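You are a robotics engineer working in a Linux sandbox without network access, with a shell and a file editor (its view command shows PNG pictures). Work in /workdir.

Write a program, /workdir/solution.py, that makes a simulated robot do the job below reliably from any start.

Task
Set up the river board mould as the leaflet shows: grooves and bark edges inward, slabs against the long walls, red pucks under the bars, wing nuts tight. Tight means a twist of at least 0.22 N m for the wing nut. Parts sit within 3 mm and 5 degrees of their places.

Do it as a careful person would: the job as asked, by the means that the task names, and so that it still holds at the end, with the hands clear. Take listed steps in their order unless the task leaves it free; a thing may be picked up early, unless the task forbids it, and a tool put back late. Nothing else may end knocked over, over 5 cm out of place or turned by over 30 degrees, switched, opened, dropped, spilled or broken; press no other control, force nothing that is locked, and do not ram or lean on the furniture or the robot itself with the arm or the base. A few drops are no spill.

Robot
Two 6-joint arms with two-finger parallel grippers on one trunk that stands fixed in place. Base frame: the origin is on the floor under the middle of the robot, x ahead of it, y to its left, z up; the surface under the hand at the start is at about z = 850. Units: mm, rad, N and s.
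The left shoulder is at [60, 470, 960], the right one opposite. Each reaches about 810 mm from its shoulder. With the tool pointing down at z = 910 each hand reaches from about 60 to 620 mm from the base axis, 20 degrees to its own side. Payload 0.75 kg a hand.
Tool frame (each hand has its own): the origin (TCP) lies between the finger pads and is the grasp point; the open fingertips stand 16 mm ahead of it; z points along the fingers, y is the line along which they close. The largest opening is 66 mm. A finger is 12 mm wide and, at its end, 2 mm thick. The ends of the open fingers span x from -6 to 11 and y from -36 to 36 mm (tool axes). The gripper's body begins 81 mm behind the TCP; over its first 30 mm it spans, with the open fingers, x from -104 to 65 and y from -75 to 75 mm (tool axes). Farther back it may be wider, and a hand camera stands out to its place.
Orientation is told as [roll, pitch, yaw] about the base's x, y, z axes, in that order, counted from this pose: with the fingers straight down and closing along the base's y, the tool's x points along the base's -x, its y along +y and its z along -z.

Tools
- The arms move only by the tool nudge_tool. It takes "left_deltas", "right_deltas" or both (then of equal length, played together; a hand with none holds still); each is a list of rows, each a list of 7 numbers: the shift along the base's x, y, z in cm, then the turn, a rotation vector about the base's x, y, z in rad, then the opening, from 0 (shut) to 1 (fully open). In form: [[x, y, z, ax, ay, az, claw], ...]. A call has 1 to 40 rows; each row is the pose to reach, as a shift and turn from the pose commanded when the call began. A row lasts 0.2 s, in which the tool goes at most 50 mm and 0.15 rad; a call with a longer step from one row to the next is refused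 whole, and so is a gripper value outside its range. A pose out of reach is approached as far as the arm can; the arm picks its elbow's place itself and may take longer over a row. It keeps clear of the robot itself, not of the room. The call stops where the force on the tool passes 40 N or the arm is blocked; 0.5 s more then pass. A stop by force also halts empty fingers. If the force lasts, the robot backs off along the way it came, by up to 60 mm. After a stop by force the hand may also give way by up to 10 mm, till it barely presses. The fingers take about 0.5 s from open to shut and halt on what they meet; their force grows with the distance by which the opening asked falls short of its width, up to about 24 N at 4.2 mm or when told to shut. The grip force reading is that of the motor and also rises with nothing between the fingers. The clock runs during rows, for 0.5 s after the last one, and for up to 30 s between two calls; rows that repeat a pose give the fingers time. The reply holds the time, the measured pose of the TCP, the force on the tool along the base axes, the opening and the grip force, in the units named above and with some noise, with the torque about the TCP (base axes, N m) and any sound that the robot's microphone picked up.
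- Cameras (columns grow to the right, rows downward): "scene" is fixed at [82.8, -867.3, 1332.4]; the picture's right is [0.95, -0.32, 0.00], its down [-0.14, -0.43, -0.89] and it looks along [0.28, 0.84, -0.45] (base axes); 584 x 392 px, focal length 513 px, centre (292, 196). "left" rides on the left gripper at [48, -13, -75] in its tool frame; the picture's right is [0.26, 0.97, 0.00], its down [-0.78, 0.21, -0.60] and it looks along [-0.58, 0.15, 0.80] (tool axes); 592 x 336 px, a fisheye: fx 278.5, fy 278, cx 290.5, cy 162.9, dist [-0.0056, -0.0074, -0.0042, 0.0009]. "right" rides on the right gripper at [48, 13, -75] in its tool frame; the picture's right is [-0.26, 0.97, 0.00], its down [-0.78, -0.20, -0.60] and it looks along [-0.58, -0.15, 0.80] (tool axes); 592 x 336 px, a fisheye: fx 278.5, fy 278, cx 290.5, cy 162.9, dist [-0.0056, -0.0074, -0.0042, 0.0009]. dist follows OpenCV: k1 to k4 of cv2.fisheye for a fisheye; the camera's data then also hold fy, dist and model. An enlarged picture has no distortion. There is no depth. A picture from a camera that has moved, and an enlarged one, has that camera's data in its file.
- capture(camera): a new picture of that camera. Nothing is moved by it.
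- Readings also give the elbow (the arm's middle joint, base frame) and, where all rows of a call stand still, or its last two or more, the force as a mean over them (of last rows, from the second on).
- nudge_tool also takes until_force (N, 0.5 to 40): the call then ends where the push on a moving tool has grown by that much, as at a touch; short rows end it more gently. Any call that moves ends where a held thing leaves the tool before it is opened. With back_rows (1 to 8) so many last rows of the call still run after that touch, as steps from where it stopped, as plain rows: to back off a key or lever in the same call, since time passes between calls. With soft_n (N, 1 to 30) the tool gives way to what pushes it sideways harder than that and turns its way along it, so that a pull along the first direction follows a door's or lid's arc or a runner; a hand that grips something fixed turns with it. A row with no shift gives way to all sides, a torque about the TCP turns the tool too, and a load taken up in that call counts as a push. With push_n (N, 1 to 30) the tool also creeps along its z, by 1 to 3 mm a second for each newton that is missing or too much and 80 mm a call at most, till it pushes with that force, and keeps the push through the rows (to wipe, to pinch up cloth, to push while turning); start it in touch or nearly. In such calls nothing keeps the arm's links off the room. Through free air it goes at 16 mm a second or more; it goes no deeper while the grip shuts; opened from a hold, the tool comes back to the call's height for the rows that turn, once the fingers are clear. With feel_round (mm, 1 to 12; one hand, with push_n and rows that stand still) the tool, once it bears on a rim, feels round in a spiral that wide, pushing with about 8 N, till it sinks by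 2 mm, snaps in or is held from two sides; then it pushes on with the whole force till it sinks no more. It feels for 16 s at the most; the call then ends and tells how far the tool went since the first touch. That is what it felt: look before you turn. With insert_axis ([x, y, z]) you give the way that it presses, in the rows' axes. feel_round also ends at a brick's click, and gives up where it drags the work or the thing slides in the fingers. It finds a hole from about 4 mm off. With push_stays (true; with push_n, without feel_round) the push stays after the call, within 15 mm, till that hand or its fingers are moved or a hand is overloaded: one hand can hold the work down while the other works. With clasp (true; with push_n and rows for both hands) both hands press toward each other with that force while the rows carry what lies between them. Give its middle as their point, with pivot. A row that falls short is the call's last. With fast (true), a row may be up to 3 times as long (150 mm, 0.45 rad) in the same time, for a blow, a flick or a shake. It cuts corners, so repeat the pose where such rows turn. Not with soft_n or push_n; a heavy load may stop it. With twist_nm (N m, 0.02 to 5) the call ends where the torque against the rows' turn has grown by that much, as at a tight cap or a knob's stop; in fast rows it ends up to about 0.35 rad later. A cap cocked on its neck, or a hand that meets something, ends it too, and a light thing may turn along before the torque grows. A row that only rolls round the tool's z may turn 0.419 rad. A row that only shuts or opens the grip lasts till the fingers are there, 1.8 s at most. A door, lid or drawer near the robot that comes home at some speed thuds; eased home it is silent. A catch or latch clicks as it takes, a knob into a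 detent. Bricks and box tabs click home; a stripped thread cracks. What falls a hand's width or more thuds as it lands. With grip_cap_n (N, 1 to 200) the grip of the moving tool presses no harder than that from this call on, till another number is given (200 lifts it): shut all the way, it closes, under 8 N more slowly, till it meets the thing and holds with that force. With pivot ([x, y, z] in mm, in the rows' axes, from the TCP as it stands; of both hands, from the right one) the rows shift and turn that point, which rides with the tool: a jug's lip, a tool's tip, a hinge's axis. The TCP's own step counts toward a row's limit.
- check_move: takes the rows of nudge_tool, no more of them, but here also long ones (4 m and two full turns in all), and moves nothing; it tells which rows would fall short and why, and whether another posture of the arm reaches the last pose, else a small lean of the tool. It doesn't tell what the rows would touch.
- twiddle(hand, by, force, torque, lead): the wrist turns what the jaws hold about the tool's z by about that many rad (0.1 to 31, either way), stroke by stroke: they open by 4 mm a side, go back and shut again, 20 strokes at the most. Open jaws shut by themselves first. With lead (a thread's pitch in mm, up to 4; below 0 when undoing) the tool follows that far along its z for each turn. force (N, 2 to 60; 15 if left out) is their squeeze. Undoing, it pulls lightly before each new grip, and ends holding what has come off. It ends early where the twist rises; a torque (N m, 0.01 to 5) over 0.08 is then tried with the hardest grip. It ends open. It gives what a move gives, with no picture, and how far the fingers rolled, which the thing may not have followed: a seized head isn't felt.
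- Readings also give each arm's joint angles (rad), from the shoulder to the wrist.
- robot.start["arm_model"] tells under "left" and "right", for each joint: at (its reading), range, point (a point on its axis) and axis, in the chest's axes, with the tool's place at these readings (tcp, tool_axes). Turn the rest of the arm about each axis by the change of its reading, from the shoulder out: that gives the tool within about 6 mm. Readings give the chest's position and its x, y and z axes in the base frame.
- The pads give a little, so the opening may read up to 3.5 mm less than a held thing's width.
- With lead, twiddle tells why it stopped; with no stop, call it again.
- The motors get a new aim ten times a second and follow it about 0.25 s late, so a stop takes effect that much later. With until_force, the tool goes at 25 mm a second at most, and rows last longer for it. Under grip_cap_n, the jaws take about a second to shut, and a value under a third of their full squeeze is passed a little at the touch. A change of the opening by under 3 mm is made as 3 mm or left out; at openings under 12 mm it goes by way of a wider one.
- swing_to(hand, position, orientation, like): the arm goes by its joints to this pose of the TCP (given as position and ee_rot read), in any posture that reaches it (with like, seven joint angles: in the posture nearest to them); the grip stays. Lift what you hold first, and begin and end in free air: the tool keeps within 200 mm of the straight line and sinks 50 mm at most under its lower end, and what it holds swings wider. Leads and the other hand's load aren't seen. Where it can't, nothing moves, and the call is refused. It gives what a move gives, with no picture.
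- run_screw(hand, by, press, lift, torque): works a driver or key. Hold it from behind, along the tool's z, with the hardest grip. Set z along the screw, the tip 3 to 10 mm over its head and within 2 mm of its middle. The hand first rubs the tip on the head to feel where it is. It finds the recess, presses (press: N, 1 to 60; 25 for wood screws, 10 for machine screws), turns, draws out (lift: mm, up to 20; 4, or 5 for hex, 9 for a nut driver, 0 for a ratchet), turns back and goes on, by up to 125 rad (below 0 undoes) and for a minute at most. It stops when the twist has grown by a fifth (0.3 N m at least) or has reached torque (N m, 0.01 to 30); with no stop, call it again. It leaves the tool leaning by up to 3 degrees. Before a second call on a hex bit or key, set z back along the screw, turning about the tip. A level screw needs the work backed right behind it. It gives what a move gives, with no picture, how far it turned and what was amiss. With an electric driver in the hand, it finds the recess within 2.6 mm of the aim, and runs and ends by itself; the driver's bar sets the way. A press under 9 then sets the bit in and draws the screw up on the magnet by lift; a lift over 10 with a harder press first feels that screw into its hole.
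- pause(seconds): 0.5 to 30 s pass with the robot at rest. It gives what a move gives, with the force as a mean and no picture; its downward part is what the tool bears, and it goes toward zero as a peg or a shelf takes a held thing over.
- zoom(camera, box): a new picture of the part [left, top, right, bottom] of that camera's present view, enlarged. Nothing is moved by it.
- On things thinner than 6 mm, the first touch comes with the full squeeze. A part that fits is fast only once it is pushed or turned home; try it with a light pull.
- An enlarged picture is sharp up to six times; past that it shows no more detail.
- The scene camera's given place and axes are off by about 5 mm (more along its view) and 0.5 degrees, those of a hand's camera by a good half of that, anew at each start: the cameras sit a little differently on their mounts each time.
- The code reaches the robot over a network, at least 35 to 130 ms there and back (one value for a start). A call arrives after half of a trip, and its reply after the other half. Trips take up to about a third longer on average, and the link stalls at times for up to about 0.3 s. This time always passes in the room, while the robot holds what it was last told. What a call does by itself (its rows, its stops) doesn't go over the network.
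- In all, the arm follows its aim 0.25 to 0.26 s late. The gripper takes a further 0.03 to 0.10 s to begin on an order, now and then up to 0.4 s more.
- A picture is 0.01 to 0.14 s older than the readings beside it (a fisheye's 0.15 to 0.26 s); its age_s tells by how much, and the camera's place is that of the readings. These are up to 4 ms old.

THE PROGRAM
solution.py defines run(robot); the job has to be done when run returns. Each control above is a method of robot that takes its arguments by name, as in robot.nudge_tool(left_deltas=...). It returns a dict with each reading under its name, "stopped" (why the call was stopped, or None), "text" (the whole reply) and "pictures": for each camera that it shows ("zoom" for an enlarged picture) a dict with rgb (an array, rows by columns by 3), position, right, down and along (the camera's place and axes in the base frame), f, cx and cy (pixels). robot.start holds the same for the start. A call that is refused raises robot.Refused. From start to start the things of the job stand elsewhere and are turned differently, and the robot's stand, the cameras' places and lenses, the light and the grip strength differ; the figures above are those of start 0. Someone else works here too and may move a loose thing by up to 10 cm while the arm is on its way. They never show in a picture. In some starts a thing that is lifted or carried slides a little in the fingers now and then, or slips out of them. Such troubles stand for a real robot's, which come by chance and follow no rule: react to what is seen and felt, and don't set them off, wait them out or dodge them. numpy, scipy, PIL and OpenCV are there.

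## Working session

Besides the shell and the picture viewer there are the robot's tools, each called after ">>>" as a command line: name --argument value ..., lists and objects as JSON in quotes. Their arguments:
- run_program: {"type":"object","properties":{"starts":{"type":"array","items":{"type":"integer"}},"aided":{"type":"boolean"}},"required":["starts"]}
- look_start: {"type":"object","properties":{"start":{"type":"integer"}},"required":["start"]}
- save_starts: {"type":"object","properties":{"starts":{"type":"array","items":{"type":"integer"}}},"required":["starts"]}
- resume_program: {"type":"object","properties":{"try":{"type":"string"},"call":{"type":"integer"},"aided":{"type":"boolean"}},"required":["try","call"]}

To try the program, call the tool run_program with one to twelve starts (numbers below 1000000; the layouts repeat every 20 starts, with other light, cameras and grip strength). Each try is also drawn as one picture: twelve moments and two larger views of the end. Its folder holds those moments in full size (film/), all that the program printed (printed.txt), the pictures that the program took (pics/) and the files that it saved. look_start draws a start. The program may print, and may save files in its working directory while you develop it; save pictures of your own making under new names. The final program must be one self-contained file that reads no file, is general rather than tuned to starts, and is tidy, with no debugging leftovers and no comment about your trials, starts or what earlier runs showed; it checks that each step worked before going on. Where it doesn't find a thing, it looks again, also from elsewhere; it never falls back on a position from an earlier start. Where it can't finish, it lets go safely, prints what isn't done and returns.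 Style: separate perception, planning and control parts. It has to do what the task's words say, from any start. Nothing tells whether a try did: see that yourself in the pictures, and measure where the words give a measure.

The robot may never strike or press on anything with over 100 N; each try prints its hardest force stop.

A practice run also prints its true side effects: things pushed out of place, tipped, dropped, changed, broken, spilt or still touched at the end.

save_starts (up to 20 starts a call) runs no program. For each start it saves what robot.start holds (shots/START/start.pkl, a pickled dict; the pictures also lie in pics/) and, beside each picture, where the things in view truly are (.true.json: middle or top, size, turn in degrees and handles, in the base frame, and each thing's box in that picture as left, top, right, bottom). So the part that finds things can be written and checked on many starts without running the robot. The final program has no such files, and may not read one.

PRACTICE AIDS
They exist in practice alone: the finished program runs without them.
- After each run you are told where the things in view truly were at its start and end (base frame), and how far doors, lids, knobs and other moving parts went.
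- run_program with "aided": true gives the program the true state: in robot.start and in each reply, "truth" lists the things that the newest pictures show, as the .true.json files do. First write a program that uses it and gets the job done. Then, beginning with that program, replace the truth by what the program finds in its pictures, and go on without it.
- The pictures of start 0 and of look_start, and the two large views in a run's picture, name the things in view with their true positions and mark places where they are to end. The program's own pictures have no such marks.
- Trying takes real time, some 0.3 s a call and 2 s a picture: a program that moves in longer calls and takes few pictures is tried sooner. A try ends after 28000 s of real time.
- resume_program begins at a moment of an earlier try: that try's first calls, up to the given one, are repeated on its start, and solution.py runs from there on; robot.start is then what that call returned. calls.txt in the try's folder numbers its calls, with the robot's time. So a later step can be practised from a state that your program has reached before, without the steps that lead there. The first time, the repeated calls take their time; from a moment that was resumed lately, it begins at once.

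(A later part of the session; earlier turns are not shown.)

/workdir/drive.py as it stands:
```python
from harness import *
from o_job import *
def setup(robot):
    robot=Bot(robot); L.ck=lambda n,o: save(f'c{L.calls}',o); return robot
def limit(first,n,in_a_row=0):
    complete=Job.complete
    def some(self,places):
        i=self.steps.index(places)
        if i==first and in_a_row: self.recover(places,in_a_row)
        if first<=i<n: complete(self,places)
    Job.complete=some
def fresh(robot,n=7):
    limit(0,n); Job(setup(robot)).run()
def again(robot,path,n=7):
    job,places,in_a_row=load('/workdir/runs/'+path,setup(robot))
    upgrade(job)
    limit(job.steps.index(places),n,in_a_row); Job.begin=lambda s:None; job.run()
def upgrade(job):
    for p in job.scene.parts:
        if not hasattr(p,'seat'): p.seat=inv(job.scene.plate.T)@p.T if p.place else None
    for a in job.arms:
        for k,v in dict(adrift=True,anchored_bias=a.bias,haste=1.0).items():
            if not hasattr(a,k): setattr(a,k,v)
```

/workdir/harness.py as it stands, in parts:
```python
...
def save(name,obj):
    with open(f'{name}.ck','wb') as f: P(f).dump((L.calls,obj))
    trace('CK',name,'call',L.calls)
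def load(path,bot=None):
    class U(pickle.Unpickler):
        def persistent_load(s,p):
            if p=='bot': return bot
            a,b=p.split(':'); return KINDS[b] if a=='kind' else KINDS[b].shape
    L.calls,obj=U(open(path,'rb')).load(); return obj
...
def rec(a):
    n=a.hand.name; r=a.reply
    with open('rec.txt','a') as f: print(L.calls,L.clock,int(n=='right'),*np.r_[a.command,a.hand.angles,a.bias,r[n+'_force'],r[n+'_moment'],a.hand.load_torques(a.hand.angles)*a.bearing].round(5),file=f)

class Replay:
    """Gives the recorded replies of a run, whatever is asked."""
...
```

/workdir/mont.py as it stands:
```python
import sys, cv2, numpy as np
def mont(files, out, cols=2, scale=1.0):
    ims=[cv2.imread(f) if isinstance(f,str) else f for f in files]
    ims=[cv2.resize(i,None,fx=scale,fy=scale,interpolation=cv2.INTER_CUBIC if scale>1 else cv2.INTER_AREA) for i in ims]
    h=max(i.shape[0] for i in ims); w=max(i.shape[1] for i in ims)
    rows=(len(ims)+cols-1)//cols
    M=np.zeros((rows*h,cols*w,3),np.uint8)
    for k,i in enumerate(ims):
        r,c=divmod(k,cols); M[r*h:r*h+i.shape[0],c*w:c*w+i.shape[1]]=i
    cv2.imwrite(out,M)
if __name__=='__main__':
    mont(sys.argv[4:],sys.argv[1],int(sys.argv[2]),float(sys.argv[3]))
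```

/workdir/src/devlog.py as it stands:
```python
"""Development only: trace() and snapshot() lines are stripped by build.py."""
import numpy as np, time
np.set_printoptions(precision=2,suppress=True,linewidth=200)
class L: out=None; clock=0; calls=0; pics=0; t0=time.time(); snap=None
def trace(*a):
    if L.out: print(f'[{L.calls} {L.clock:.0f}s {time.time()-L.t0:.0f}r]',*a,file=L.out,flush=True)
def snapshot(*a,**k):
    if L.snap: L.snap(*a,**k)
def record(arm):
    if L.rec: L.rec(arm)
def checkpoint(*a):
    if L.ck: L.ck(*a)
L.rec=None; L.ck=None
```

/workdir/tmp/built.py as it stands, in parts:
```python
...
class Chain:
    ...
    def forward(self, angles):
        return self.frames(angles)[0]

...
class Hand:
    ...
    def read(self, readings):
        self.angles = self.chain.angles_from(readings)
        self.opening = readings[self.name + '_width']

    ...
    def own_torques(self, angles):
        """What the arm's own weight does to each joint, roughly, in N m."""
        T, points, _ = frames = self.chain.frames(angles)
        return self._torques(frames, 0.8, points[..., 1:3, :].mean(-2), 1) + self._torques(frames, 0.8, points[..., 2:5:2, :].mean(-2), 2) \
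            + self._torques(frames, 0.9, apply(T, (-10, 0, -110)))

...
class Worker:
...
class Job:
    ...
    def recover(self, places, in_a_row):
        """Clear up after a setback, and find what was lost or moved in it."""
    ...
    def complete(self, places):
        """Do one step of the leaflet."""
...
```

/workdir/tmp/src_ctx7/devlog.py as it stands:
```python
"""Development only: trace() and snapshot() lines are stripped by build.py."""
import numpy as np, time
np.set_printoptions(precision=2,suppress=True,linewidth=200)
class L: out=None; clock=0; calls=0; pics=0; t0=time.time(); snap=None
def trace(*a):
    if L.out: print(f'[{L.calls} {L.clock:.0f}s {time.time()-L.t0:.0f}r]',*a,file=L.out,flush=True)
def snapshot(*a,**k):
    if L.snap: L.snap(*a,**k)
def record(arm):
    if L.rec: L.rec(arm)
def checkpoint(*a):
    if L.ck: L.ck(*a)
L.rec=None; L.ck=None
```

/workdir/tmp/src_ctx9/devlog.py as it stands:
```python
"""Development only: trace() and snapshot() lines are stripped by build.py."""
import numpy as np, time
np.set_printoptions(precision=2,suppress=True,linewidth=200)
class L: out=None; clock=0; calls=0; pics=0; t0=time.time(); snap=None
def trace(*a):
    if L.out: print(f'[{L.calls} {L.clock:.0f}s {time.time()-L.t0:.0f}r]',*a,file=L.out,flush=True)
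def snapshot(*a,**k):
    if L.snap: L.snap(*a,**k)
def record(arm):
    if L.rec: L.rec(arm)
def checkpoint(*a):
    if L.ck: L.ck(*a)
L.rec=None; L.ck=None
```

```bash
cd /workdir && cat > rp <<'EOF'
#!/usr/bin/env python3
import sys; sys.path.insert(0,'/workdir')
from harness import *
r=Replay(sys.argv[1]); hand=sys.argv[2]
for n in range(int(sys.argv[3]),int(sys.argv[4])+1):
    name,x=r.replies[n]
    if name=='zoom': print(n,'zoom'); continue
    print(n,name,x['clock'],x[hand+'_position'],x[hand+'_ee_rot'],'F',x[hand+'_force'],'M',x[hand+'_moment'],'w',x[hand+'_width'],np.array(x[hand+'_joint angles'])[[0,1,3,4,5,6]],(x['stopped'] or '')[:60])
EOF
chmod +x rp; ./rp 038_start51 right 74 94; sed -n 74,90p runs/038_start51/calls.txt | cut -c1-200
```

```text
74 nudge_tool 172.1 [628.4, -46.7, 895.8] [0.569, 0.6, -1.281] F [4.1, 2.2, 0.6] M [-0.1, 0.12, 0.07] w 57.8 [0.55 0.97 0.76 0.5  0.73 1.75] 
75 nudge_tool 173.3 [628.2, -45.3, 899.0] [0.576, 0.606, -1.277] F [4.7, 2.9, 4.4] M [0.0, 0.17, 0.11] w 25.2 [0.55 0.96 0.76 0.51 0.73 1.75] 
76 nudge_tool 175.2 [627.9, -44.6, 912.3] [0.565, 0.604, -1.279] F [13.8, 7.8, -4.1] M [-0.16, 0.17, 0.06] w 24.7 [0.55 0.96 0.72 0.48 0.78 1.78] 
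77 zoom
78 nudge_tool 178.2 [602.7, -37.6, 917.2] [0.412, 0.605, -1.37] F [-10.5, -7.1, -4.3] M [-0.05, -0.05, -0.05] w 24.7 [0.58 0.95 0.68 0.44 0.92 1.91] stopped in row 11 (right hand): the arm was blocked; the com
79 nudge_tool 179.3 [602.7, -37.8, 918.6] [0.414, 0.601, -1.367] F [3.2, 1.9, -2.0] M [-0.22, 0.17, 0.03] w 24.7 [0.58 0.95 0.68 0.44 0.92 1.91] 
80 nudge_tool 181.1 [602.9, -38.4, 937.7] [0.417, 0.595, -1.361] F [-7.8, -5.1, -4.8] M [-0.08, -0.07, -0.01] w 24.7 [0.58 0.95 0.62 0.41 0.98 1.94] 
81 zoom
82 swing_to 182.8 [602.9, -38.1, 934.6] [0.415, 0.595, -1.367] F [11.5, 7.4, -2.4] M [-0.26, 0.09, 0.07] w 24.7 [0.58 0.95 0.63 0.41 0.97 1.94] 
83 nudge_tool 185.4 [573.2, -29.8, 926.4] [0.267, 0.577, -1.44] F [-7.7, -5.1, -3.3] M [-0.14, 0.12, 0.01] w 24.7 [0.61 0.94 0.63 0.41 1.07 2.02] stopped in row 10 (right hand): the arm was blocked; the com
84 nudge_tool 186.4 [575.0, -29.5, 931.5] [0.277, 0.579, -1.433] F [-9.8, -6.6, -5.5] M [-0.03, -0.09, -0.1] w 24.7 [0.61 0.94 0.62 0.41 1.08 2.02] 
85 nudge_tool 188.3 [576.8, -30.7, 954.0] [0.291, 0.583, -1.422] F [-10.8, -6.3, -5.2] M [-0.09, -0.13, -0.07] w 24.7 [0.6  0.94 0.54 0.39 1.14 2.04] 
86 zoom
87 swing_to 189.8 [575.8, -32.0, 939.6] [0.273, 0.572, -1.442] F [11.2, 7.2, -3.4] M [-0.22, 0.13, 0.03] w 24.7 [0.6  0.95 0.57 0.39 1.12 2.04] 
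88 nudge_tool 192.4 [557.4, -32.1, 943.4] [0.185, 0.546, -1.478] F [3.2, 2.8, -1.0] M [-0.19, 0.17, 0.08] w 24.7 [0.62 0.94 0.56 0.39 1.21 2.09] stopped in row 10 (right hand): the arm was blocked; the com
89 nudge_tool 193.7 [557.4, -32.7, 941.9] [0.184, 0.545, -1.477] F [2.0, 1.3, -2.1] M [-0.26, 0.06, 0.0] w 24.7 [0.61 0.94 0.56 0.39 1.21 2.08] 
90 nudge_tool 195.5 [553.3, -36.6, 947.0] [0.166, 0.532, -1.485] F [-4.3, -2.9, -5.2] M [-0.07, -0.11, -0.04] w 24.7 [0.61 0.92 0.57 0.38 1.24 2.09] 
91 swing_to 196.4 [553.9, -36.6, 950.8] [0.171, 0.534, -1.48] F [-2.5, -2.3, -6.6] M [-0.06, -0.13, -0.05] w 24.7 [0.61 0.92 0.56 0.38 1.24 2.09] 
92 nudge_tool 205.1 [627.0, -47.3, 979.0] [0.602, 0.613, -1.267] F [3.0, 1.6, 0.2] M [-0.28, 0.15, 0.06] w 24.7 [0.55 0.9  0.63 0.43 0.89 1.87] 
93 nudge_tool 207.1 [629.1, -46.3, 942.8] [0.599, 0.605, -1.267] F [4.8, 2.1, -1.2] M [-0.26, 0.13, 0.08] w 24.7 [0.55 0.92 0.7  0.46 0.8  1.81] 
94 nudge_tool 208.3 [627.0, -45.2, 940.8] [0.59, 0.606, -1.267] F [-10.6, -5.9, -3.5] M [-0.06, -0.09, -0.08] w 24.7 [0.55 0.92 0.7  0.46 0.81 1.81] 
74 172.1 s nudge_tool
75 173.3 s nudge_tool
76 175.2 s nudge_tool
77 175.3 s zoom
78 178.2 s nudge_tool
79 179.3 s nudge_tool
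80 181.1 s nudge_tool
81 181.2 s zoom
82 182.8 s swing_to
83 185.4 s nudge_tool
84 186.4 s nudge_tool
85 188.3 s nudge_tool
86 188.4 s zoom
87 189.8 s swing_to
88 192.4 s nudge_tool
89 193.7 s nudge_tool
90 195.5 s nudge_tool
```

```bash
cd /workdir && cat > replay.py <<'EOF'
"""replay(run, ck, last) re-runs the job offline from a checkpoint with the recorded replies."""
import sys; sys.path.insert(0,'/workdir')
from drive import *
def replay(run,ck,last,log=False,snaps=False):
    bot=Replay(run,last); job,places,in_a_row=load(f'/workdir/runs/{run}/c{ck}.ck',bot); upgrade(job)
    os.makedirs('/workdir/tmp/w/snap',exist_ok=True); os.chdir('/workdir/tmp/w')
    L.out=sys.stdout if log else open(os.devnull,'w'); L.ck=lambda *a:None; L.rec=lambda a:None; L.snap=snap if snaps else (lambda *a,**k:None); L.t0=time.time()
    try:
        if in_a_row: job.recover(places,in_a_row)
        for p in job.steps[job.steps.index(places):]: job.complete(p)
    except Replay.End as e: print('END',e)
    return job
EOF
cat > tmp/t3.py <<'EOF'
import sys; sys.path.insert(0,'/workdir')
from replay import *
old=Arm.send
def send(self,commands,**o):
    if L.calls==int(sys.argv[3])-1:
        print('ang',self.hand.angles.round(3),self.chain.forward(self.hand.angles)[:3,3].round(0))
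        for c in [self.command,*commands][:16]: print(c.round(3),self.chain.forward(c)[:3,3].round(0))
    r=old(self,commands,**o); return r
Arm.send=send
job=replay(sys.argv[1],sys.argv[2],int(sys.argv[3]))
for a in job.arms: print(a.hand.angles.round(3))
EOF
python3 tmp/t3.py 038_start51 70 78; python3 - <<'EOF'
import sys; sys.path.insert(0,'/workdir')
from harness import *
print(Replay('038_start51').replies[78][1]['text'][:900])
EOF
```

```text
ang [ 0.55 -0.41  0.52  0.48  0.78  1.78] [628. -45. 912.]
[ 0.55 -0.48  0.52  0.48  0.77  1.79] [631. -44. 964.]
[ 0.55 -0.47  0.5   0.48  0.79  1.8 ] [630. -43. 961.]
[ 0.55 -0.49  0.47  0.47  0.81  1.81] [630. -43. 983.]
[ 0.55 -0.49  0.43  0.45  0.85  1.84] [629. -43. 995.]
[ 0.55 -0.49  0.4   0.44  0.88  1.85] [ 628.  -44. 1005.]
[ 0.55 -0.5   0.38  0.43  0.91  1.87] [ 628.  -45. 1014.]
[ 0.56 -0.5   0.37  0.42  0.92  1.89] [ 624.  -43. 1022.]
[ 0.56 -0.53  0.41  0.44  0.92  1.89] [ 614.  -39. 1022.]
[ 0.57 -0.56  0.45  0.45  0.91  1.9 ] [ 606.  -35. 1029.]
[ 0.59 -0.6   0.5   0.46  0.91  1.91] [ 594.  -31. 1034.]
[ 0.6  -0.65  0.56  0.47  0.91  1.93] [ 578.  -27. 1041.]
[ 0.62 -0.7   0.64  0.49  0.91  1.95] [ 557.  -23. 1049.]
[ 0.64 -0.77  0.72  0.51  0.91  1.98] [ 533.  -20. 1058.]
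[ 0.67 -0.84  0.84  0.54  0.88  1.99] [ 508.  -18. 1056.]
[ 0.69 -0.91  0.96  0.57  0.85  1.99] [ 482.  -18. 1052.]
[ 0.71 -0.95  1.08  0.61  0.8   1.97] [ 460.  -19. 1037.]
END (79, 'nudge_tool')
[ 0.05 -1.89  1.72 -0.    1.74  0.05]
[ 0.57 -0.42  0.49  0.44  0.92  1.91]
clock: 178.2
left_position: [258.6, 479.5, 1102.4]
left_ee_rot: [-0.004, -0.003, 0.005]
left_force: [-0.6, -0.1, -0.2]
left_moment: [0.0, 0.0, 0.01]
left_width: 66.1
left_finger_force: 0.1
left_joint angles: [-0.052, -0.518, 0.0, 1.916, 0.003, 1.744, -0.049]
left_elbow: [-37.0, 465.0, 1249.8]
right_position: [602.7, -37.6, 917.2]
right_ee_rot: [0.412, 0.605, -1.37]
right_force: [-10.5, -7.1, -4.3]
right_moment: [-0.05, -0.05, -0.05]
right_width: 24.7
right_finger_force: 24.4
right_joint angles: [0.576, 0.949, 0.0, 0.682, 0.442, 0.916, 1.911]
right_elbow: [294.0, -317.9, 1086.0]
right joints allow a turn about the tool's z of: [1.047, -4.887]
chest position: [-0.0, -0.0, 960.1]
chest axes: [[1.0, 0.0, -0.0001], [0.0, 1.0, 0.0], [0.0001, 0.0, 1.0]]
stops so far: 1
stopped in row 11 (right hand): the arm was blocked; the commanded pose is now the measured one
```

```bash
cd /workdir && for s in 41 42 45 47 48 50 59; do echo "== $s"; ./lg runs/038_start$s | grep "=== move LW\|blocked\|lost a LW" | cut -c1-80 | head -8; done; ./rp 038_start50 right 73 87 | cut -c1-170 | grep -v zoom;  ./rp 038_start50 right 106 122 | cut -c1-170 | grep -v zoom
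```

```text
== 41
[43 91s] === move LW left place 5.7 [-30. -0. 28.] lean 35
[67 160s] === move LW left stop 13.0 [-0. 0. 28.] lean 38
[86 190s] === move LW left place 1.0 [-0. -0. 28.] lean 25
== 42
[43 90s] === move LW right place 5.0 [30. -0. 28.] lean 35
[65 160s] === move LW right stop 14.2 [-30. -0. 28.] lean 38
[84 190s] === move LW right place 2.6 [-15. -0. 28.] lean 25
== 45
[43 89s] === move LW left place 5.3 [-30. -0. 28.] lean 35
[65 163s] === move LW left stop 14.0 [0. 0. 28.] lean 38
[67 169s] !!! SETBACK lost a LW
[74 188s] === move LW left stop 14.6 [15. 0. 28.] lean 38
[83 207s] STOPPED nudge_tool stopped in row 10 (left hand): the arm was blocked;
[83 207s] !!! SETBACK stopped in row 10 (left hand): the arm was blocked; the co
[88 214s] STOPPED nudge_tool stopped in row 8 (left hand): the arm was blocked; 
[88 214s] !!! SETBACK stopped in row 8 (left hand): the arm was blocked; the com
== 47
[43 93s] === move LW right place 5.7 [30. -0. 28.] lean 35
[68 166s] === move LW right stop 16.9 [-45. -0. 28.] lean 43
[89 199s] === move LW right place 3.4 [-15. -0. 28.] lean 30
[151 292s] === move LW right place 3.2 [-30. 0. 28.] lean 25
== 48
[43 87s] === move LW left stop 10.7 [-0. 0. 28.] lean 28
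[45 123s] !!! SETBACK lost a LW
[51 139s] === move LW right stop 18.7 [30. -0. 28.] lean 43
[59 163s] blocked
[59 163s] !!! SETBACK lost a LW
[66 184s] === move LW right stop 18.9 [30. -0. 28.] lean 43
[76 218s] STOPPED nudge_tool stopped in row 10 (right hand): the arm was blocked
[76 218s] !!! SETBACK stopped in row 10 (right hand): the arm was blocked; the c
== 50
[43 90s] === move LW right place 10.4 [60. 0. 28.] lean 35
[69 164s] === move LW right stop 19.3 [-30. -0. 28.] lean 46
[76 179s] STOPPED nudge_tool stopped in row 11 (right hand): the arm was blocked
[76 179s] !!! SETBACK stopped in row 11 (right hand): the arm was blocked; the c
[81 185s] STOPPED nudge_tool stopped in row 9 (right hand): the arm was blocked;
[81 185s] !!! SETBACK stopped in row 9 (right hand): the arm was blocked; the co
[86 192s] STOPPED nudge_tool stopped in row 11 (right hand): the arm was blocked
[86 192s] !!! SETBACK stopped in row 11 (right hand): the arm was blocked; the c
== 59
[43 88s] === move LW right place 5.2 [30. -0. 28.] lean 35
[72 167s] === move LW right stop 14.7 [-30. -0. 28.] lean 38
[81 182s] STOPPED nudge_tool stopped in row 9 (right hand): the arm was blocked;
[81 182s] !!! SETBACK stopped in row 9 (right hand): the arm was blocked; the co
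[97 206s] === move LW right place 2.8 [-15. -0. 28.] lean 30
73 nudge_tool 173.4 [628.4, -25.6, 902.1] [0.528, 0.667, -1.393] F [9.9, 6.0, 6.0] M [-0.19, 0.18, 0.2] w 25.3 [0.58 1.01 0.66 0.45 0.74 1.94] 
74 nudge_tool 175.3 [629.0, -25.7, 920.6] [0.527, 0.662, -1.393] F [13.5, 8.2, -3.4] M [-0.2, 0.15, 0.06] w 24.8 [0.58 1.01 0.61 0.42 0.79 1.98] 
76 nudge_tool 178.6 [608.6, -20.9, 921.9] [0.408, 0.639, -1.459] F [6.3, 3.6, -0.8] M [-0.19, 0.16, 0.05] w 24.8 [0.6  1.   0.57 0.38 0.91 2.06] stopped in row 11 (right 
77 nudge_tool 179.8 [609.1, -20.9, 923.8] [0.41, 0.639, -1.463] F [8.1, 4.1, -2.2] M [-0.28, 0.13, 0.04] w 24.8 [0.6  1.   0.57 0.38 0.91 2.07] 
78 nudge_tool 181.6 [605.7, -23.9, 921.9] [0.375, 0.63, -1.487] F [8.4, 5.5, -4.1] M [-0.21, 0.13, 0.05] w 24.6 [0.6  1.   0.57 0.37 0.94 2.09] 
80 swing_to 183.0 [606.7, -24.0, 924.6] [0.382, 0.632, -1.484] F [2.0, 1.4, -6.8] M [-0.06, -0.02, 0.01] w 24.6 [0.6  1.   0.57 0.37 0.94 2.09] 
81 nudge_tool 185.3 [595.8, -29.5, 919.8] [0.295, 0.595, -1.54] F [-2.0, -1.6, -2.2] M [-0.1, 0.19, 0.06] w 24.6 [0.6  1.   0.56 0.35 1.02 2.13] stopped in row 9 (right h
82 nudge_tool 186.3 [596.3, -28.7, 920.8] [0.302, 0.602, -1.531] F [6.4, 4.0, -1.1] M [-0.21, 0.15, 0.07] w 24.6 [0.6  1.   0.56 0.36 1.02 2.13] 
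83 nudge_tool 188.3 [592.7, -31.8, 924.8] [0.284, 0.592, -1.541] F [8.0, 5.3, -4.3] M [-0.09, 0.02, -0.01] w 24.6 [0.6  0.98 0.57 0.35 1.04 2.13] 
85 swing_to 189.7 [592.7, -33.5, 929.9] [0.283, 0.586, -1.546] F [3.5, 1.8, -5.7] M [-0.1, 0.02, 0.04] w 24.6 [0.6  0.98 0.56 0.35 1.05 2.15] 
86 nudge_tool 192.4 [575.1, -37.3, 930.9] [0.199, 0.539, -1.588] F [6.1, 4.8, -0.5] M [0.0, 0.17, 0.07] w 24.6 [0.61 0.96 0.56 0.33 1.14 2.19] stopped in row 11 (right ha
87 nudge_tool 193.4 [574.8, -38.2, 934.0] [0.198, 0.536, -1.592] F [-9.2, -6.4, -5.3] M [0.01, -0.07, -0.04] w 24.6 [0.61 0.95 0.56 0.32 1.15 2.2 ] 
106 nudge_tool 262.9 [644.8, -58.2, 896.5] [0.513, 0.658, -1.405] F [3.3, 1.2, 0.6] M [-0.07, 0.13, 0.07] w 51.6 [0.52 1.   0.69 0.5  0.76 1.86] 
107 nudge_tool 264.2 [645.5, -57.7, 900.1] [0.52, 0.66, -1.403] F [-2.4, -1.1, 1.1] M [0.15, -0.06, -0.04] w 25.3 [0.52 1.   0.68 0.49 0.76 1.87] 
108 nudge_tool 267.3 [644.0, -58.5, 944.5] [0.51, 0.654, -1.405] F [-1.2, -0.7, -6.2] M [-0.12, -0.08, -0.09] w 24.6 [0.52 0.99 0.56 0.43 0.9  1.95] 
110 nudge_tool 270.2 [626.9, -52.7, 932.7] [0.41, 0.639, -1.452] F [6.2, 4.0, -2.0] M [-0.2, 0.18, 0.07] w 24.6 [0.54 0.99 0.56 0.42 0.96 2.  ] stopped in row 9 (right ha
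111 nudge_tool 271.3 [627.4, -54.1, 933.3] [0.409, 0.637, -1.459] F [-9.1, -4.0, -5.1] M [-0.14, -0.1, -0.04] w 24.6 [0.54 0.99 0.56 0.42 0.96 2.  ] 
112 nudge_tool 273.2 [624.9, -57.0, 931.4] [0.377, 0.625, -1.484] F [15.4, 8.0, -1.9] M [-0.22, 0.17, 0.07] w 24.6 [0.54 0.99 0.56 0.41 0.99 2.02] 
114 swing_to 274.5 [625.4, -57.4, 933.2] [0.384, 0.623, -1.478] F [4.7, 2.1, -6.8] M [-0.13, 0.0, 0.01] w 24.6 [0.54 0.98 0.56 0.41 0.98 2.02] 
115 nudge_tool 277.0 [614.5, -61.4, 932.0] [0.3, 0.599, -1.532] F [6.6, 4.5, -0.1] M [0.11, 0.19, 0.19] w 24.6 [0.54 0.98 0.55 0.39 1.06 2.07] stopped in row 10 (right ha
116 nudge_tool 278.1 [614.7, -61.6, 942.3] [0.313, 0.599, -1.519] F [-13.1, -7.5, -4.7] M [-0.11, -0.04, -0.03] w 24.6 [0.54 0.98 0.53 0.38 1.08 2.07] 
117 nudge_tool 280.1 [611.2, -64.8, 947.5] [0.297, 0.588, -1.527] F [-5.4, -3.3, -4.7] M [-0.17, -0.04, -0.04] w 24.6 [0.54 0.96 0.53 0.38 1.11 2.08] 
119 swing_to 281.4 [612.6, -64.3, 952.2] [0.307, 0.593, -1.527] F [10.6, 6.4, -3.2] M [-0.23, 0.14, 0.06] w 24.6 [0.54 0.96 0.52 0.37 1.11 2.09] 
120 nudge_tool 289.5 [420.1, -36.7, 942.4] [0.063, 0.763, -1.684] F [2.3, 0.4, -2.4] M [-0.17, 0.15, 0.1] w 24.6 [0.73 0.41 1.59 0.77 0.63 1.92] 
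122 nudge_tool 291.8 [418.7, -37.4, 923.4] [0.047, 0.757, -1.698] F [-1.6, -0.5, -3.4] M [-0.13, -0.04, -0.1] w 24.6 [0.73 0.43 1.62 0.81 0.6  1.87] 
```

```bash
cd /workdir && cat > tmp/t4.py <<'EOF'
import sys; sys.path.insert(0,'/workdir')
from drive import *
import re
for run in sorted(glob.glob('runs/038_*'))+sorted(glob.glob('runs/034_*')):
    job,_,_=load(sorted(glob.glob(run+'/c4?.ck'))[0]); r=np.loadtxt(run+'/rec.txt'); log=open(run+'/log.txt').read()
    stops=[int(m) for m in re.findall(r'\[(\d+) [^\]]*\] STOPPED',log)]
    out=[]
    for i,x in enumerate(r):
        if x[0]>170 or x[28]<1.5 or r[i-1][28]>1.5 and x[0]+2 not in stops: continue
        h=job.scene.hands[int(x[2])]; own=h.own_torques(x[9:15])[1]
        nxt=r[i+1]
        out.append(f'{int(x[0])}:{h.name[0]} {own:.2f}+{x[28]:.2f}={own+x[28]:.2f} bend {x[11]:.2f} {"STOP" if x[0]+2 in stops else "ok"}')
    print(run[5:],' | '.join(out))
EOF
python3 tmp/t4.py
```

```text
038_start41 49:l 9.64+1.91=11.55 bend 0.37 ok | 73:l 9.96+2.13=12.10 bend 0.44 ok | 91:l 7.66+1.55=9.21 bend 1.12 ok
038_start42 50:r 9.64+2.08=11.71 bend 0.50 ok | 71:r 10.02+2.23=12.24 bend 0.42 ok | 89:r 8.00+1.80=9.80 bend 1.08 ok
038_start43 51:r 9.50+2.07=11.57 bend 0.57 ok | 75:r 9.89+2.22=12.11 bend 0.51 ok | 96:l 7.83+1.81=9.64 bend 1.13 ok
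038_start44 48:r 9.54+2.08=11.62 bend 0.49 ok | 72:r 9.91+2.17=12.07 bend 0.39 ok
038_start45 49:l 9.74+2.04=11.78 bend 0.37 ok | 81:l 10.06+2.24=12.30 bend 0.42 STOP | 111:l 7.41+1.70=9.11 bend 1.25 ok
038_start47 50:r 9.77+2.06=11.83 bend 0.36 ok | 75:r 9.95+2.19=12.14 bend 0.46 ok | 94:r 7.98+1.80=9.78 bend 1.10 ok | 157:r 7.50+1.79=9.29 bend 1.22 ok
038_start48 74:r 10.07+2.30=12.37 bend 0.37 STOP | 143:r 10.00+2.29=12.30 bend 0.34 STOP
038_start50 51:r 9.77+2.19=11.96 bend 0.38 ok | 74:r 10.21+2.35=12.56 bend 0.41 STOP | 108:r 10.15+2.38=12.53 bend 0.36 STOP | 138:r 8.15+1.93=10.08 bend 1.11 ok
038_start51 50:r 9.76+2.16=11.92 bend 0.40 ok | 76:r 10.06+2.33=12.39 bend 0.52 STOP
038_start59 51:r 9.68+2.09=11.77 bend 0.48 ok | 79:r 10.08+2.25=12.33 bend 0.36 STOP | 103:r 8.27+1.79=10.07 bend 1.00 ok
034_start20 47:r 9.29+2.08=11.37 bend 0.72 ok | 84:r 9.83+2.19=12.03 bend 0.35 ok
034_start21 47:l 9.62+1.91=11.54 bend 0.37 ok | 72:l 9.97+2.13=12.10 bend 0.45 ok | 93:l 8.83+1.54=10.37 bend 0.60 ok
034_start22 47:r 9.65+2.08=11.73 bend 0.48 ok | 83:r 9.65+2.12=11.77 bend 0.49 STOP | 113:r 7.71+1.82=9.53 bend 1.17 ok
034_start24 49:r 9.40+2.07=11.47 bend 0.65 ok | 73:r 9.80+2.16=11.96 bend 0.44 ok
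034_start25 48:l 9.75+2.04=11.79 bend 0.37 ok | 93:l 8.51+1.79=10.30 bend 0.81 ok | 117:l 10.03+2.24=12.27 bend 0.43 STOP | 121:l 9.83+2.20=12.03 bend 0.27 STOP | 147:l 7.36+1.69=9.05 bend 1.27 ok
034_start32 47:r 9.45+2.07=11.52 bend 0.60 ok | 69:r 9.62+2.11=11.73 bend 0.60 ok | 88:l 8.86+1.72=10.59 bend 0.58 ok | 111:l 7.24+1.71=8.95 bend 1.29 ok
```

```bash
cd /workdir && W=150 ./lr 038_start48 43 160 "learn\| fit \|seek\|home [1-9]\|CK" | head -90
```

```text
[43 87s] === move LW left stop 10.7 [-0. 0. 28.] lean 28
[51 139s] refind [0.88]
[51 139s] found LW [593.54 28.7 862.] -96.21667863132703 [0. -0. 1.]
[51 139s] === move LW right stop 18.7 [30. -0. 28.] lean 43
[54 156s] saw LW 0.84 [-0.13 -0.17 0.03 0. -0. 0.04]
[54 156s] home 0 [0.06 0.23 -14.57] 0.3
[56 159s] home 0 [-3.84 -2.28 -11.01] 1.7
[59 163s] blocked
[66 184s] refind [0.87]
[66 184s] found LW [592.87 28.51 862.] -96.40602964838172 [0. -0. 1.]
[66 184s] === move LW right stop 18.9 [30. -0. 28.] lean 43
[70 207s] saw LW 0.87 [-0.22 0.58 -0.03 0. 0. 0.03]
[70 207s] home 0 [-1.47 1.4 -10.9] 0.4
[72 211s] home 0 [0.69 -0.53 -1.8] 0.3
[73 212s] shut 27.4 25.0 skew 16.0
[75 215s] saw LW 0.66 [-0.93 1.31 5.38 2.09 -2.18 -0.51]
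[75 215s] release cost 1.0218743158763015
[76 218s] STOPPED nudge_tool stopped in row 10 (right hand): the arm was blocked; the commanded pose is now the measured one
[79 221s] slips [0.6 0.07 0.09 0.09 0.05 0.26 0.06 0.08 0.1 0.06 0.62 0.09 0.06 0.08 0.05 0.21 0.05 0.13 0.07 0.07 0.2 0.11 0.06 0.06 0.04 0.1 0.05 0.
[79 221s] saw LW 0.63 [-0.06 0.2 -0.99 0.56 -0.06 0.1]
[79 221s] release cost 0.9865439953681352
[82 230s] slips [0.57 0.11 0.07 0.09 0.06 0.29 0.11 0.08 0.07 0.06 0.67 0.1 0.06 0.08 0.05 0.21 0.06 0.25 0.07 0.07 0.21 0.13 0.05 0.07 0.04 0.14 0.06
[82 230s] saw LW 0.55 [-0.25 0.19 0.55 0.41 -0.09 -0.04]
[84 232s] slips [0.56 0.12 0.06 0.1 0.05 0.51 0.08 0.07 0.05 0.05 0.65 0.09 0.05 0.07 0.05 0.15 0.06 0.25 0.07 0.06 0.16 0.09 0.05 0.09 0.07 0.14 0.09
[84 232s] saw LW 0.66 [0.35 -0.97 -2.45 -5.05 -0.4 -0.68]
[84 232s] home 0 [-4. -0.84 -5. -1.08 -0.85 -16.54] 4.3
[92 244s] misses [-1.84 -2.55 -7.35 -1.45 -2.51 -4.94]
[93 244s] slips [0.5 0.11 0.05 0.09 0.04 0.58 0.09 0.09 0.08 0.06 0.4 0.14 0.05 0.11 0.04 0.24 0.1 0.08 0.07 0.08 0.17 0.12 0.05 0.09 0.04 0.21 0.07 0
[93 244s] saw LW 0.52 [-0.09 -0.17 0.52 0.01 -0.1 0.02]
[93 244s] misses [-1.72 -2.37 -7.87 -1.38 -2.34 -5.46]
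[94 245s] misses [-2.17 -2.86 -8.09 -1.39 -2.78 -5.26]
[95 245s] slips [0.51 0.11 0.05 0.07 0.04 0.47 0.07 0.12 0.07 0.05 0.41 0.12 0.05 0.1 0.03 0.29 0.08 0.08 0.07 0.07 0.14 0.11 0.05 0.07 0.04 0.11 0.06
[95 245s] saw LW 0.53 [-0.08 0.15 0.47 0.09 -0.07 0.07]
[95 245s] misses [-1.99 -3. -8.67 -1.41 -2.94 -5.61]
[96 248s] misses [-2.45 -3.83 -9.64 -1.81 -3.8 -5.19]
[97 248s] slips [0.51 0.11 0.06 0.09 0.05 0.45 0.07 0.08 0.08 0.06 0.44 0.13 0.06 0.09 0.04 0.29 0.09 0.12 0.07 0.07 0.14 0.12 0.06 0.07 0.05 0.14 0.0
[97 248s] saw LW 0.52 [-0.2 0.04 0.36 0.2 -0.05 0.11]
[97 248s] misses [-2.11 -3.84 -10.27 -1.76 -3.87 -5.27]
[98 250s] misses [-2.33 -3.92 -10.31 -1.82 -3.94 -5.1]
[99 250s] slips [0.45 0.1 0.05 0.09 0.04 0.52 0.13 0.09 0.08 0.05 0.5 0.12 0.05 0.09 0.03 0.27 0.1 0.11 0.07 0.06 0.13 0.12 0.05 0.07 0.05 0.13 0.07 0
[99 250s] saw LW 0.5 [-0.11 0.15 0.49 0.26 0.01 0.11]
[99 250s] misses [-2.07 -4.04 -11.16 -1.87 -4.13 -5.22]
[102 254s] slips [0.56 0.09 0.06 0.08 0.04 0.23 0.07 0.07 0.06 0.06 0.62 0.09 0.06 0.06 0.04 0.17 0.07 0.07 0.06 0.06 0.24 0.11 0.06 0.09 0.04 0.15 0.
[102 254s] saw LW 0.56 [-0.12 0.43 1.11 3.77 0.35 0.5]
[102 254s] release cost 0.9963349330735637
[104 259s] slips [0.53 0.08 0.06 0.08 0.04 0.44 0.1 0.07 0.07 0.07 0.57 0.08 0.06 0.09 0.05 0.23 0.07 0.08 0.07 0.07 0.17 0.07 0.06 0.08 0.07 0.11 0.0
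[104 259s] saw LW 0.5 [-0.03 1.2 0.16 0.79 -0.01 -0.01]
[106 261s] slips [0.62 0.11 0.05 0.09 0.06 0.44 0.1 0.06 0.09 0.07 0.46 0.08 0.05 0.07 0.04 0.31 0.08 0.08 0.07 0.07 0.14 0.09 0.06 0.09 0.05 0.13 0.0
[106 261s] saw LW 0.54 [-0.17 0.39 -0.12 0.19 0.07 0.04]
[106 261s] home 0 [-0.03 0. -3.24 0.27 0.05 -2.91] 0.2
[113 270s] misses [-1.14 -1.72 -7.1 -0.69 -1.66 -5.41]
[114 270s] slips [0.56 0.08 0.05 0.09 0.06 0.46 0.09 0.06 0.09 0.06 0.51 0.1 0.05 0.07 0.05 0.27 0.06 0.1 0.06 0.07 0.15 0.07 0.06 0.08 0.05 0.12 0.05
[114 270s] saw LW 0.57 [-0.07 0.15 0.38 0.35 0.02 0.05]
[114 270s] misses [-1. -1.86 -7.98 -0.68 -1.83 -5.29]
[115 272s] misses [-2.2 -2.8 -7.83 -1.49 -2.72 -5.16]
[116 272s] slips [0.56 0.11 0.06 0.06 0.06 0.49 0.12 0.07 0.09 0.06 0.59 0.14 0.06 0.07 0.03 0.2 0.07 0.07 0.06 0.06 0.16 0.08 0.05 0.07 0.05 0.18 0.0
[116 272s] saw LW 0.54 [-0.2 0.24 0.63 0.71 0.07 0.14]
[116 272s] misses [-1.8 -2.99 -9.46 -1.48 -3.01 -4.79]
[117 275s] misses [-2.23 -2.81 -8.21 -1.32 -2.7 -5.3]
[118 275s] slips [0.53 0.09 0.06 0.09 0.05 0.49 0.08 0.07 0.07 0.06 0.58 0.1 0.05 0.08 0.04 0.22 0.08 0.05 0.07 0.06 0.17 0.08 0.06 0.1 0.07 0.13 0.07
[118 275s] saw LW 0.54 [-0.18 0.3 0.42 0.53 0.13 0.17]
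[118 275s] misses [-1.83 -3.06 -9.39 -1.36 -3.06 -4.96]
[119 278s] misses [-2.97 -4.24 -8.96 -1.93 -4.14 -4.92]
[120 278s] slips [0.53 0.08 0.05 0.08 0.07 0.48 0.1 0.07 0.07 0.06 0.63 0.07 0.04 0.08 0.05 0.16 0.1 0.09 0.07 0.05 0.18 0.07 0.05 0.08 0.03 0.11 0.07
[120 278s] saw LW 0.53 [-0.2 0.2 0.52 0.93 0.17 0.26]
[120 278s] misses [-2.43 -4.34 -10.81 -2.08 -4.43 -4.11]
[124 291s] home 0 [1.01 2.14 9.14] 0.9
[133 317s] refind [0.84]
[133 317s] found LW [596.86 29.98 861.99] -96.89350568464609 [0. -0. 1.]
[133 317s] === move LW right stop 22.8 [60. 0. 28.] lean 41
[136 337s] saw LW 0.88 [-0.29 0.15 0. 0. -0. 0.08]
[136 337s] home 0 [-0.39 0.14 -10.36] 0.6
[138 342s] home 0 [0.16 -1.86 -7.07] 0.5
[142 347s] shut 24.8 25.0 skew 7.7
[144 350s] saw LW 0.66 [0.81 -0.71 -1.27 -2.39 -1.1 -0.93]
[144 350s] release cost 1.1662121447235452
[145 352s] STOPPED nudge_tool stopped in row 9 (right hand): the arm was blocked; the commanded pose is now the measured one
[148 355s] saw LW 0.7 [-0.66 -0.17 -0.64 -0.02 0.04 0.51]
[148 355s] release cost 1.1686723566945
[150 359s] STOPPED nudge_tool stopped in row 9 (right hand): the arm was blocked; the commanded pose is now the measured one
[153 363s] saw LW 0.68 [0.36 2.48 3.52 3.79 -0.46 -0.18]
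[153 363s] release cost 0.9472629499759657
[156 372s] saw LW 0.7 [-0.05 0.05 -0.06 0.01 -0.02 0.02]
[158 374s] saw LW 0.75 [0. -0.05 -0.01 -0.02 -0.03 0.]
[158 374s] home 0 [-0.38 0.73 -7.14 -0.24 0.76 -6.97] 0.3
```

```bash
cd /workdir && ls runs/038_start48/snap | sed -n 1,30p | tr '\n' ' '; cd runs/038_start48/snap && python3 /workdir/mont.py /workdir/tmp/a.png 3 0.6 0070_see.jpg 0075_see.jpg 0084_see.jpg 0093_see.jpg 0106_see.jpg 0114_see.jpg
```

```text
0045_see.jpg 0049_look.jpg 0051_look.jpg 0054_see.jpg 0064_look.jpg 0066_look.jpg 0070_see.jpg 0075_see.jpg 0079_see.jpg 0082_see.jpg 0084_see.jpg 0093_see.jpg 0095_see.jpg 0097_see.jpg 0099_see.jpg 0102_see.jpg 0104_see.jpg 0106_see.jpg 0114_see.jpg 0116_see.jpg 0118_see.jpg 0120_see.jpg 0131_look.jpg 0133_look.jpg 0136_see.jpg 0144_see.jpg 0148_see.jpg 0153_see.jpg 0156_see.jpg 0158_see.jpg 
```

View /workdir/tmp/a.png

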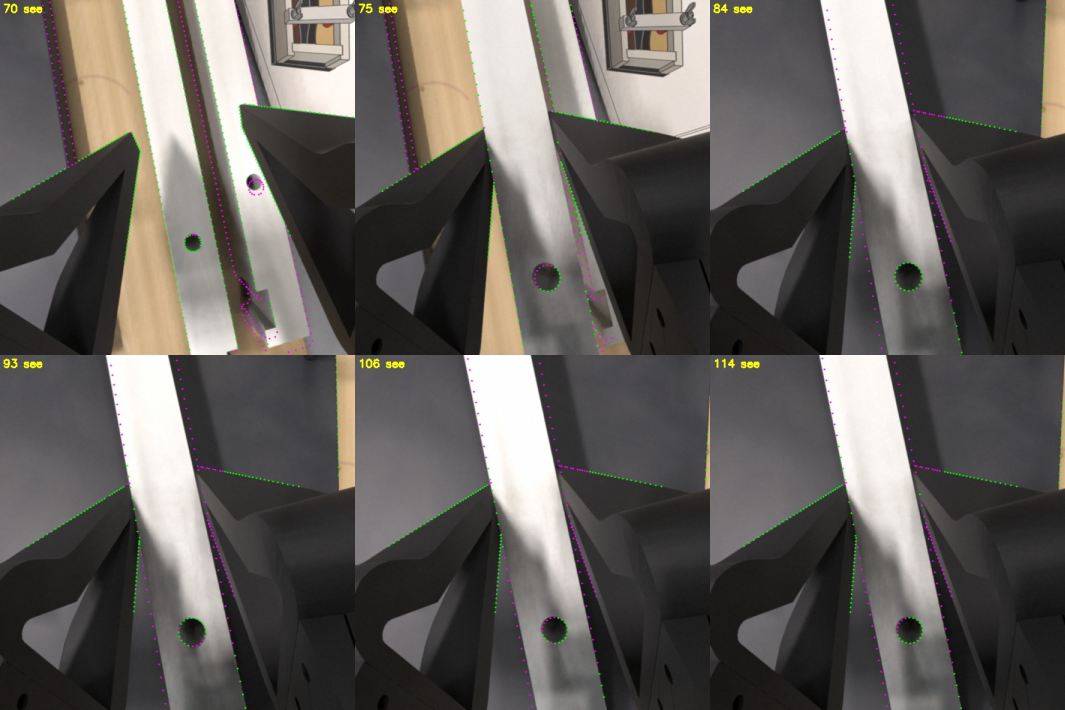

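```bash
cd /workdir && sed -n 60,275p src/d_vision.py
```

```text
        return cv2.remap(self.image, pixels[..., 0], pixels[..., 1], cv2.INTER_LINEAR,
                         borderMode=cv2.BORDER_REPLICATE)


def ramp(value, low, high, least=0.0):
    return np.clip((value - low) / (high - low), least, 1)


def warmth(rgb):
    """About 0 for grey and white things and 0.2 or more for the wooden board."""
    return (rgb[..., 0] - rgb[..., 2]) / (rgb[..., 0] + rgb[..., 2] + 20)


def redness(rgb):
    return (rgb[..., 0] - rgb[..., 1]) / (rgb[..., 0] + rgb[..., 1] + 20)


def plausibility(looks, outline, inside, outside):
    """How well the colours on the two sides of each candidate edge suit the material."""
    rise = functools.partial(ramp, least=0.15)
    contrast = np.log((inside.mean(-1) + 8) / (outside.mean(-1) + 8))
    grey = rise(-warmth(inside), -0.22, -0.12)
    rules = {DARK: np.where(outline, rise(-contrast, -0.1, 0.3), 0.15) * grey,
             WHITE: grey * rise(inside.mean(-1), 35, 70),
             METAL: np.maximum(grey, 0.5),
             RED: rise(redness(inside), 0.15, 0.3) * np.where(outline, rise(-redness(outside), -0.4, -0.2), 0.4),
             HOLE: grey * rise(contrast, -0.3, 0.1)}
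    result = np.ones(inside.shape[:-1])
    for look, value in rules.items():
        result = np.where(looks == look, value, result)
    return result


class Edges:
    """The visible edge samples of some bodies in one view, and the picture's edges near them."""

    CANDIDATES = 5

    def __init__(self, view, bodies, others=(), gap=5.0):
        self.view, self.bodies = view, list(bodies)
        rows = [self._facing(view, body, index, gap) for index, body in enumerate(self.bodies)]
        rows = np.vstack([np.zeros((0, 13)), *rows])
        world = self._world(rows[:, 0].astype(int), rows[:, 1:4])
        rows = rows[~view.hidden(world, {*self.bodies, *others})] if len(rows) else rows
        self.owner, self.local = rows[:, 0].astype(int), rows[:, 1:4]
        self.pixels, self.normals = rows[:, 4:6], rows[:, 6:8]
        self.looks, self.outline, self.tangents = rows[:, 8], rows[:, 9] > 0.5, rows[:, 10:]

    @staticmethod
    def _facing(view, body, index, gap):
        seen = body.shape.seen_from(apply(inv(body.T), view.eye), body.T[2, :3])
        seen = seen[view.shows(apply(body.T, seen[:, :3]))]
        pixels, ahead, out = (view.project(apply(body.T, seen[:, :3] + 0.1 * step))[0]
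                              for step in (0, seen[:, 3:6], seen[:, 6:9]))
        normals = unit((ahead - pixels)[:, ::-1] * [1, -1])
        normals *= np.where((normals * (out - pixels)).sum(1) < 0, -1, 1)[:, None]
        cells = np.c_[np.round(pixels / gap), np.round(normals * 1.3)]
        keep = np.sort(np.unique(cells, axis=0, return_index=True)[1])
        return np.c_[np.full(len(seen), index), seen[:, :3], pixels, normals, seen[:, 9:], seen[:, 3:6]][keep]

    def _world(self, owner, local):
        poses = np.array([body.T for body in self.bodies]).reshape(-1, 4, 4)[owner]
        return np.einsum('nij,nj->ni', poses[:, :3, :3], local) + poses[:, :3, 3]

    def __len__(self):
        return len(self.owner)

    @property
    def points(self):
        return self._world(self.owner, self.local)

    def search(self, reach):
        """Find the candidate edges within reach pixels along each sample's normal."""
        offsets = np.arange(-int(reach) - 3, int(reach) + 4)
        along = self.normals[:, ::-1] * [1, -1]
        lines = self.pixels[:, None] + offsets[:, None] * self.normals[:, None]
        strips = np.array([self.view.colours(lines + side * along[:, None]) for side in (-2, 0, 2)])
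        colours = strips.mean(0)
        light = colours ** GAMMA
        across = np.linalg.norm(light[:, 2:] - light[:, :-2], axis=-1)
        low, mid, high = across[:, 1:-3], across[:, 2:-2], across[:, 3:-1]
        step = np.linalg.norm(np.sqrt(colours[:, 4:-2] + 10) - np.sqrt(colours[:, 2:-4] + 10), axis=-1) ** 2
        slant = np.linalg.norm(np.sqrt(strips[2] + 10) - np.sqrt(strips[0] + 10), axis=-1)[:, 3:-3] ** 2
        strength = step / (step + 0.25) * step / (step + slant + 1e-6) * ((mid >= low) & (mid > high))
        strength *= plausibility(self.looks[:, None], self.outline[:, None], colours[:, :-6], colours[:, 6:])
        place = offsets[3:-3] + 0.5 * (low - high) / np.minimum(low - 2 * mid + high, -1e-6)
        best = np.argsort(-strength, 1)[:, :self.CANDIDATES]
        self.strength = np.take_along_axis(strength, best, 1)
        self.found = np.where(self.strength > 0, np.take_along_axis(place, best, 1), 0)

    def linearised(self, frames):
        """Each sample's present offset along its normal, and its rates against the frames' steps."""
        view, points = self.view, self.points
        pixels, depth = view.project(points)
        flat = (pixels - view.centre) / view.focal
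        push = np.c_[self.normals, -(self.normals * flat).sum(1)] @ view.camera.T[:3, :3].T
        push *= (view.focal / depth)[:, None]
        rates = np.zeros((len(self), 6 * len(frames)))
        for i, frame in enumerate(frames):
            if frame is view.camera:
                sign = -np.ones(len(self))
            elif frame in self.bodies:
                sign = self.owner == self.bodies.index(frame)
            else:
                continue
            rates[:, 6 * i:6 * i + 6] = np.c_[push, np.cross(points - frame.T[:3, 3], push)] * sign[:, None]
        return ((pixels - self.pixels) * self.normals).sum(1), rates

    def matched(self, offsets, width):
        """The best candidate's distance from each sample, and its weight."""
        misses = self.found - offsets[:, None]
        weights = self.strength / (1 + (misses / width) ** 2) ** 2
        best = weights.argmax(1)[:, None]
        return np.take_along_axis(misses, best, 1)[:, 0], np.take_along_axis(weights, best, 1)[:, 0]


def spread(shift, turn):
    """A covariance of steps, from the standard deviations of shift (mm) and turn (degrees)."""
    return np.diag(np.r_[np.broadcast_to(shift, 3), np.broadcast_to(turn, 3) * DEG] ** 2)


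def lever(origin, new_origin):
    """Takes a step that is told about one origin to the same step told about another."""
    matrix = np.eye(6)
    matrix[:3, 3:] = np.cross(np.eye(3), np.asarray(new_origin) - origin).T
    return matrix


def own_axes(T):
    """Takes a step that is told in the axes of T to the same step in base axes."""
    return block_diag(T[:3, :3], T[:3, :3])


class Fit:
    """Moves the free frames, within their joint covariance, until the bodies' edges lie on the
    edges in the views. The other bodies only hide things."""

    def __init__(self, views, bodies, frames, covariance, others=(), gap=5.0):
        self.views, self.bodies, self.others, self.gap = views, list(bodies), list(others), gap
        self.frames, self.covariance = list(frames), covariance
        self.priors = [frame.T.copy() for frame in self.frames]
        self.information = self.stiffness = np.linalg.inv(covariance)
        self.edges = []

    def _sample(self, reach=None):
        self.edges = [e for e in (Edges(v, self.bodies, self.others, self.gap) for v in self.views) if len(e)]
        for edges in self.edges:
            rates = edges.linearised(self.frames)[1]
            expected = np.sqrt(np.einsum('ij,jk,ik->i', rates, self.covariance, rates))
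            edges.search(reach or np.clip(2.5 * np.percentile(expected, 80), 6, 70))

    def strayed(self):
        return np.concatenate([step_between(T, frame.T) for T, frame in zip(self.priors, self.frames)])

    def _move(self, steps):
        for frame, step in zip(self.frames, steps.reshape(-1, 6)):
            frame.T = stepped(frame.T, step)

    def hunt(self, tries=700):
        """A wide search by annealed random steps, for starts that are many pixels off."""
        self._sample()
        if not self.edges:
            return self
        rates = np.vstack([e.linearised(self.frames)[1] for e in self.edges])
        found, strength = (np.vstack([getattr(e, name) for e in self.edges]) for name in ('found', 'strength'))
        random = np.random.default_rng(0)
        some = random.permutation(len(rates))[:400]
        rates, found, strength = rates[some], found[some], strength[some]
        grid, strayed = np.arange(-80, 81), self.strayed()
        steps = random.multivariate_normal(-strayed, self.covariance, 2 * tries)
        steps[0] = 0
        scatter = np.median(np.std(steps @ rates.T, 0))
        for width in np.geomspace(max(scatter / 3, 1.6), 1.5, 7):
            table = (strength[..., None] / (1 + ((grid - found[..., None]) / width) ** 2)).max(1)
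            table -= table[:, 60:101].mean(1, keepdims=True) * 0.5
            at = np.clip(np.rint(steps @ rates.T).astype(int) + 80, 0, 160)
            cost = np.einsum('ij,jk,ik->i', steps + strayed, self.stiffness, steps + strayed)
            scores = table[np.arange(len(rates)), at].mean(1) - 0.002 * cost
            elite = steps[np.argsort(-scores)[:tries // 16]]
            jitter = np.linalg.inv(self.stiffness * 2 + rates.T @ rates / len(rates) * (3 / width ** 2))
            steps = np.vstack([elite, np.repeat(elite, 15, 0)
                               + random.multivariate_normal(np.zeros(len(jitter)), jitter, 15 * len(elite))])
        self._move(elite[0])
        return self

    def settle(self, widths=(3.0, 1.5, 1.0)):
        """Robust least squares on the nearest edges."""
        for width in widths:
            self._sample(max(4, 2.5 * width))
            for _ in range(5):
                self.information, pull = self.stiffness.copy(), -self.stiffness @ self.strayed()
                for edges in self.edges:
                    offsets, rates = edges.linearised(self.frames)
                    misses, weights = edges.matched(offsets, width)
                    weights = weights / (2 * width) ** 2
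                    self.information += rates.T @ (rates * weights[:, None])
                    pull += rates.T @ (weights * misses)
                self._move(np.linalg.solve(self.information, pull))
        return self

    def leave_out(self, bodies):
        """Settle again without the edges of some bodies, which then only hide things."""
        self.bodies, self.others = [body for body in self.bodies if body not in bodies], self.others + bodies
        return self.settle()

    def support(self, body=None):
        """The share of the visible samples that found their edge, and their number."""
        hits = [e.matched(e.linearised([])[0], 1.5)[1][[body in (None, e.bodies[i]) for i in e.owner]]
                for e in self.edges]
        hits = np.concatenate(hits) if hits else np.zeros(0)
        return (float(np.minimum(hits / 0.5, 1).mean()) if len(hits) else 0.0), len(hits)
```

```bash
cd /workdir && cat >> replay.py <<'EOF'
def harvest(run,ck,last,first=0):
    """Save the state before each observe call, to /workdir/tmp/obs/RUN_CALL.ck"""
    os.makedirs('/workdir/tmp/obs',exist_ok=True); old=Worker.observe
    def observe(self,*a,**k):
        if L.calls+1>=first: save(f'/workdir/tmp/obs/{run}_{L.calls+1}',(self,a,k))
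        return old(self,*a,**k)
    Worker.observe=observe
    try: return replay(run,ck,last)
    finally: Worker.observe=old
def reobserve(run,call,bot=None,log=True):
    os.makedirs('/workdir/tmp/w/snap',exist_ok=True); os.chdir('/workdir/tmp/w')
    L.out=sys.stdout if log else open(os.devnull,'w'); L.snap=snap; L.t0=time.time()
    w,a,k=load(f'/workdir/tmp/obs/{run}_{call}.ck',bot or Replay(run))
    return w,a,w.observe(*a,**k)
EOF
cat > tmp/t5.py <<'EOF'
import sys; sys.path.insert(0,'/workdir')
from replay import *
harvest('038_start48',66,120)
for c in (82,84,93): reobserve('038_start48',c)
EOF
python3 tmp/t5.py | cut -c1-420
```

```text
END (121, 'nudge_tool')Traceback (most recent call last):
  File "/workdir/tmp/t5.py", line 4, in <module>
    for c in (82,84,93): reobserve('038_start48',c)
                         ~~~~~~~~~^^^^^^^^^^^^^^^^^
  File "/workdir/replay.py", line 25, in reobserve
    w,a,k=load(f'/workdir/tmp/obs/{run}_{call}.ck',bot or Replay(run))
          ~~~~^^^^^^^^^^^^^^^^^^^^^^^^^^^^^^^^^^^^^^^^^^^^^^^^^^^^^^^^
  File "/workdir/harness.py", line 42, in load
    L.calls,obj=U(open(path,'rb')).load(); return obj
                ~~~~~~~~~~~~~~~~~~~~~~~^^
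TypeError: Replay.__getattr__.<locals>.call() takes 0 positional arguments but 1 was given
```

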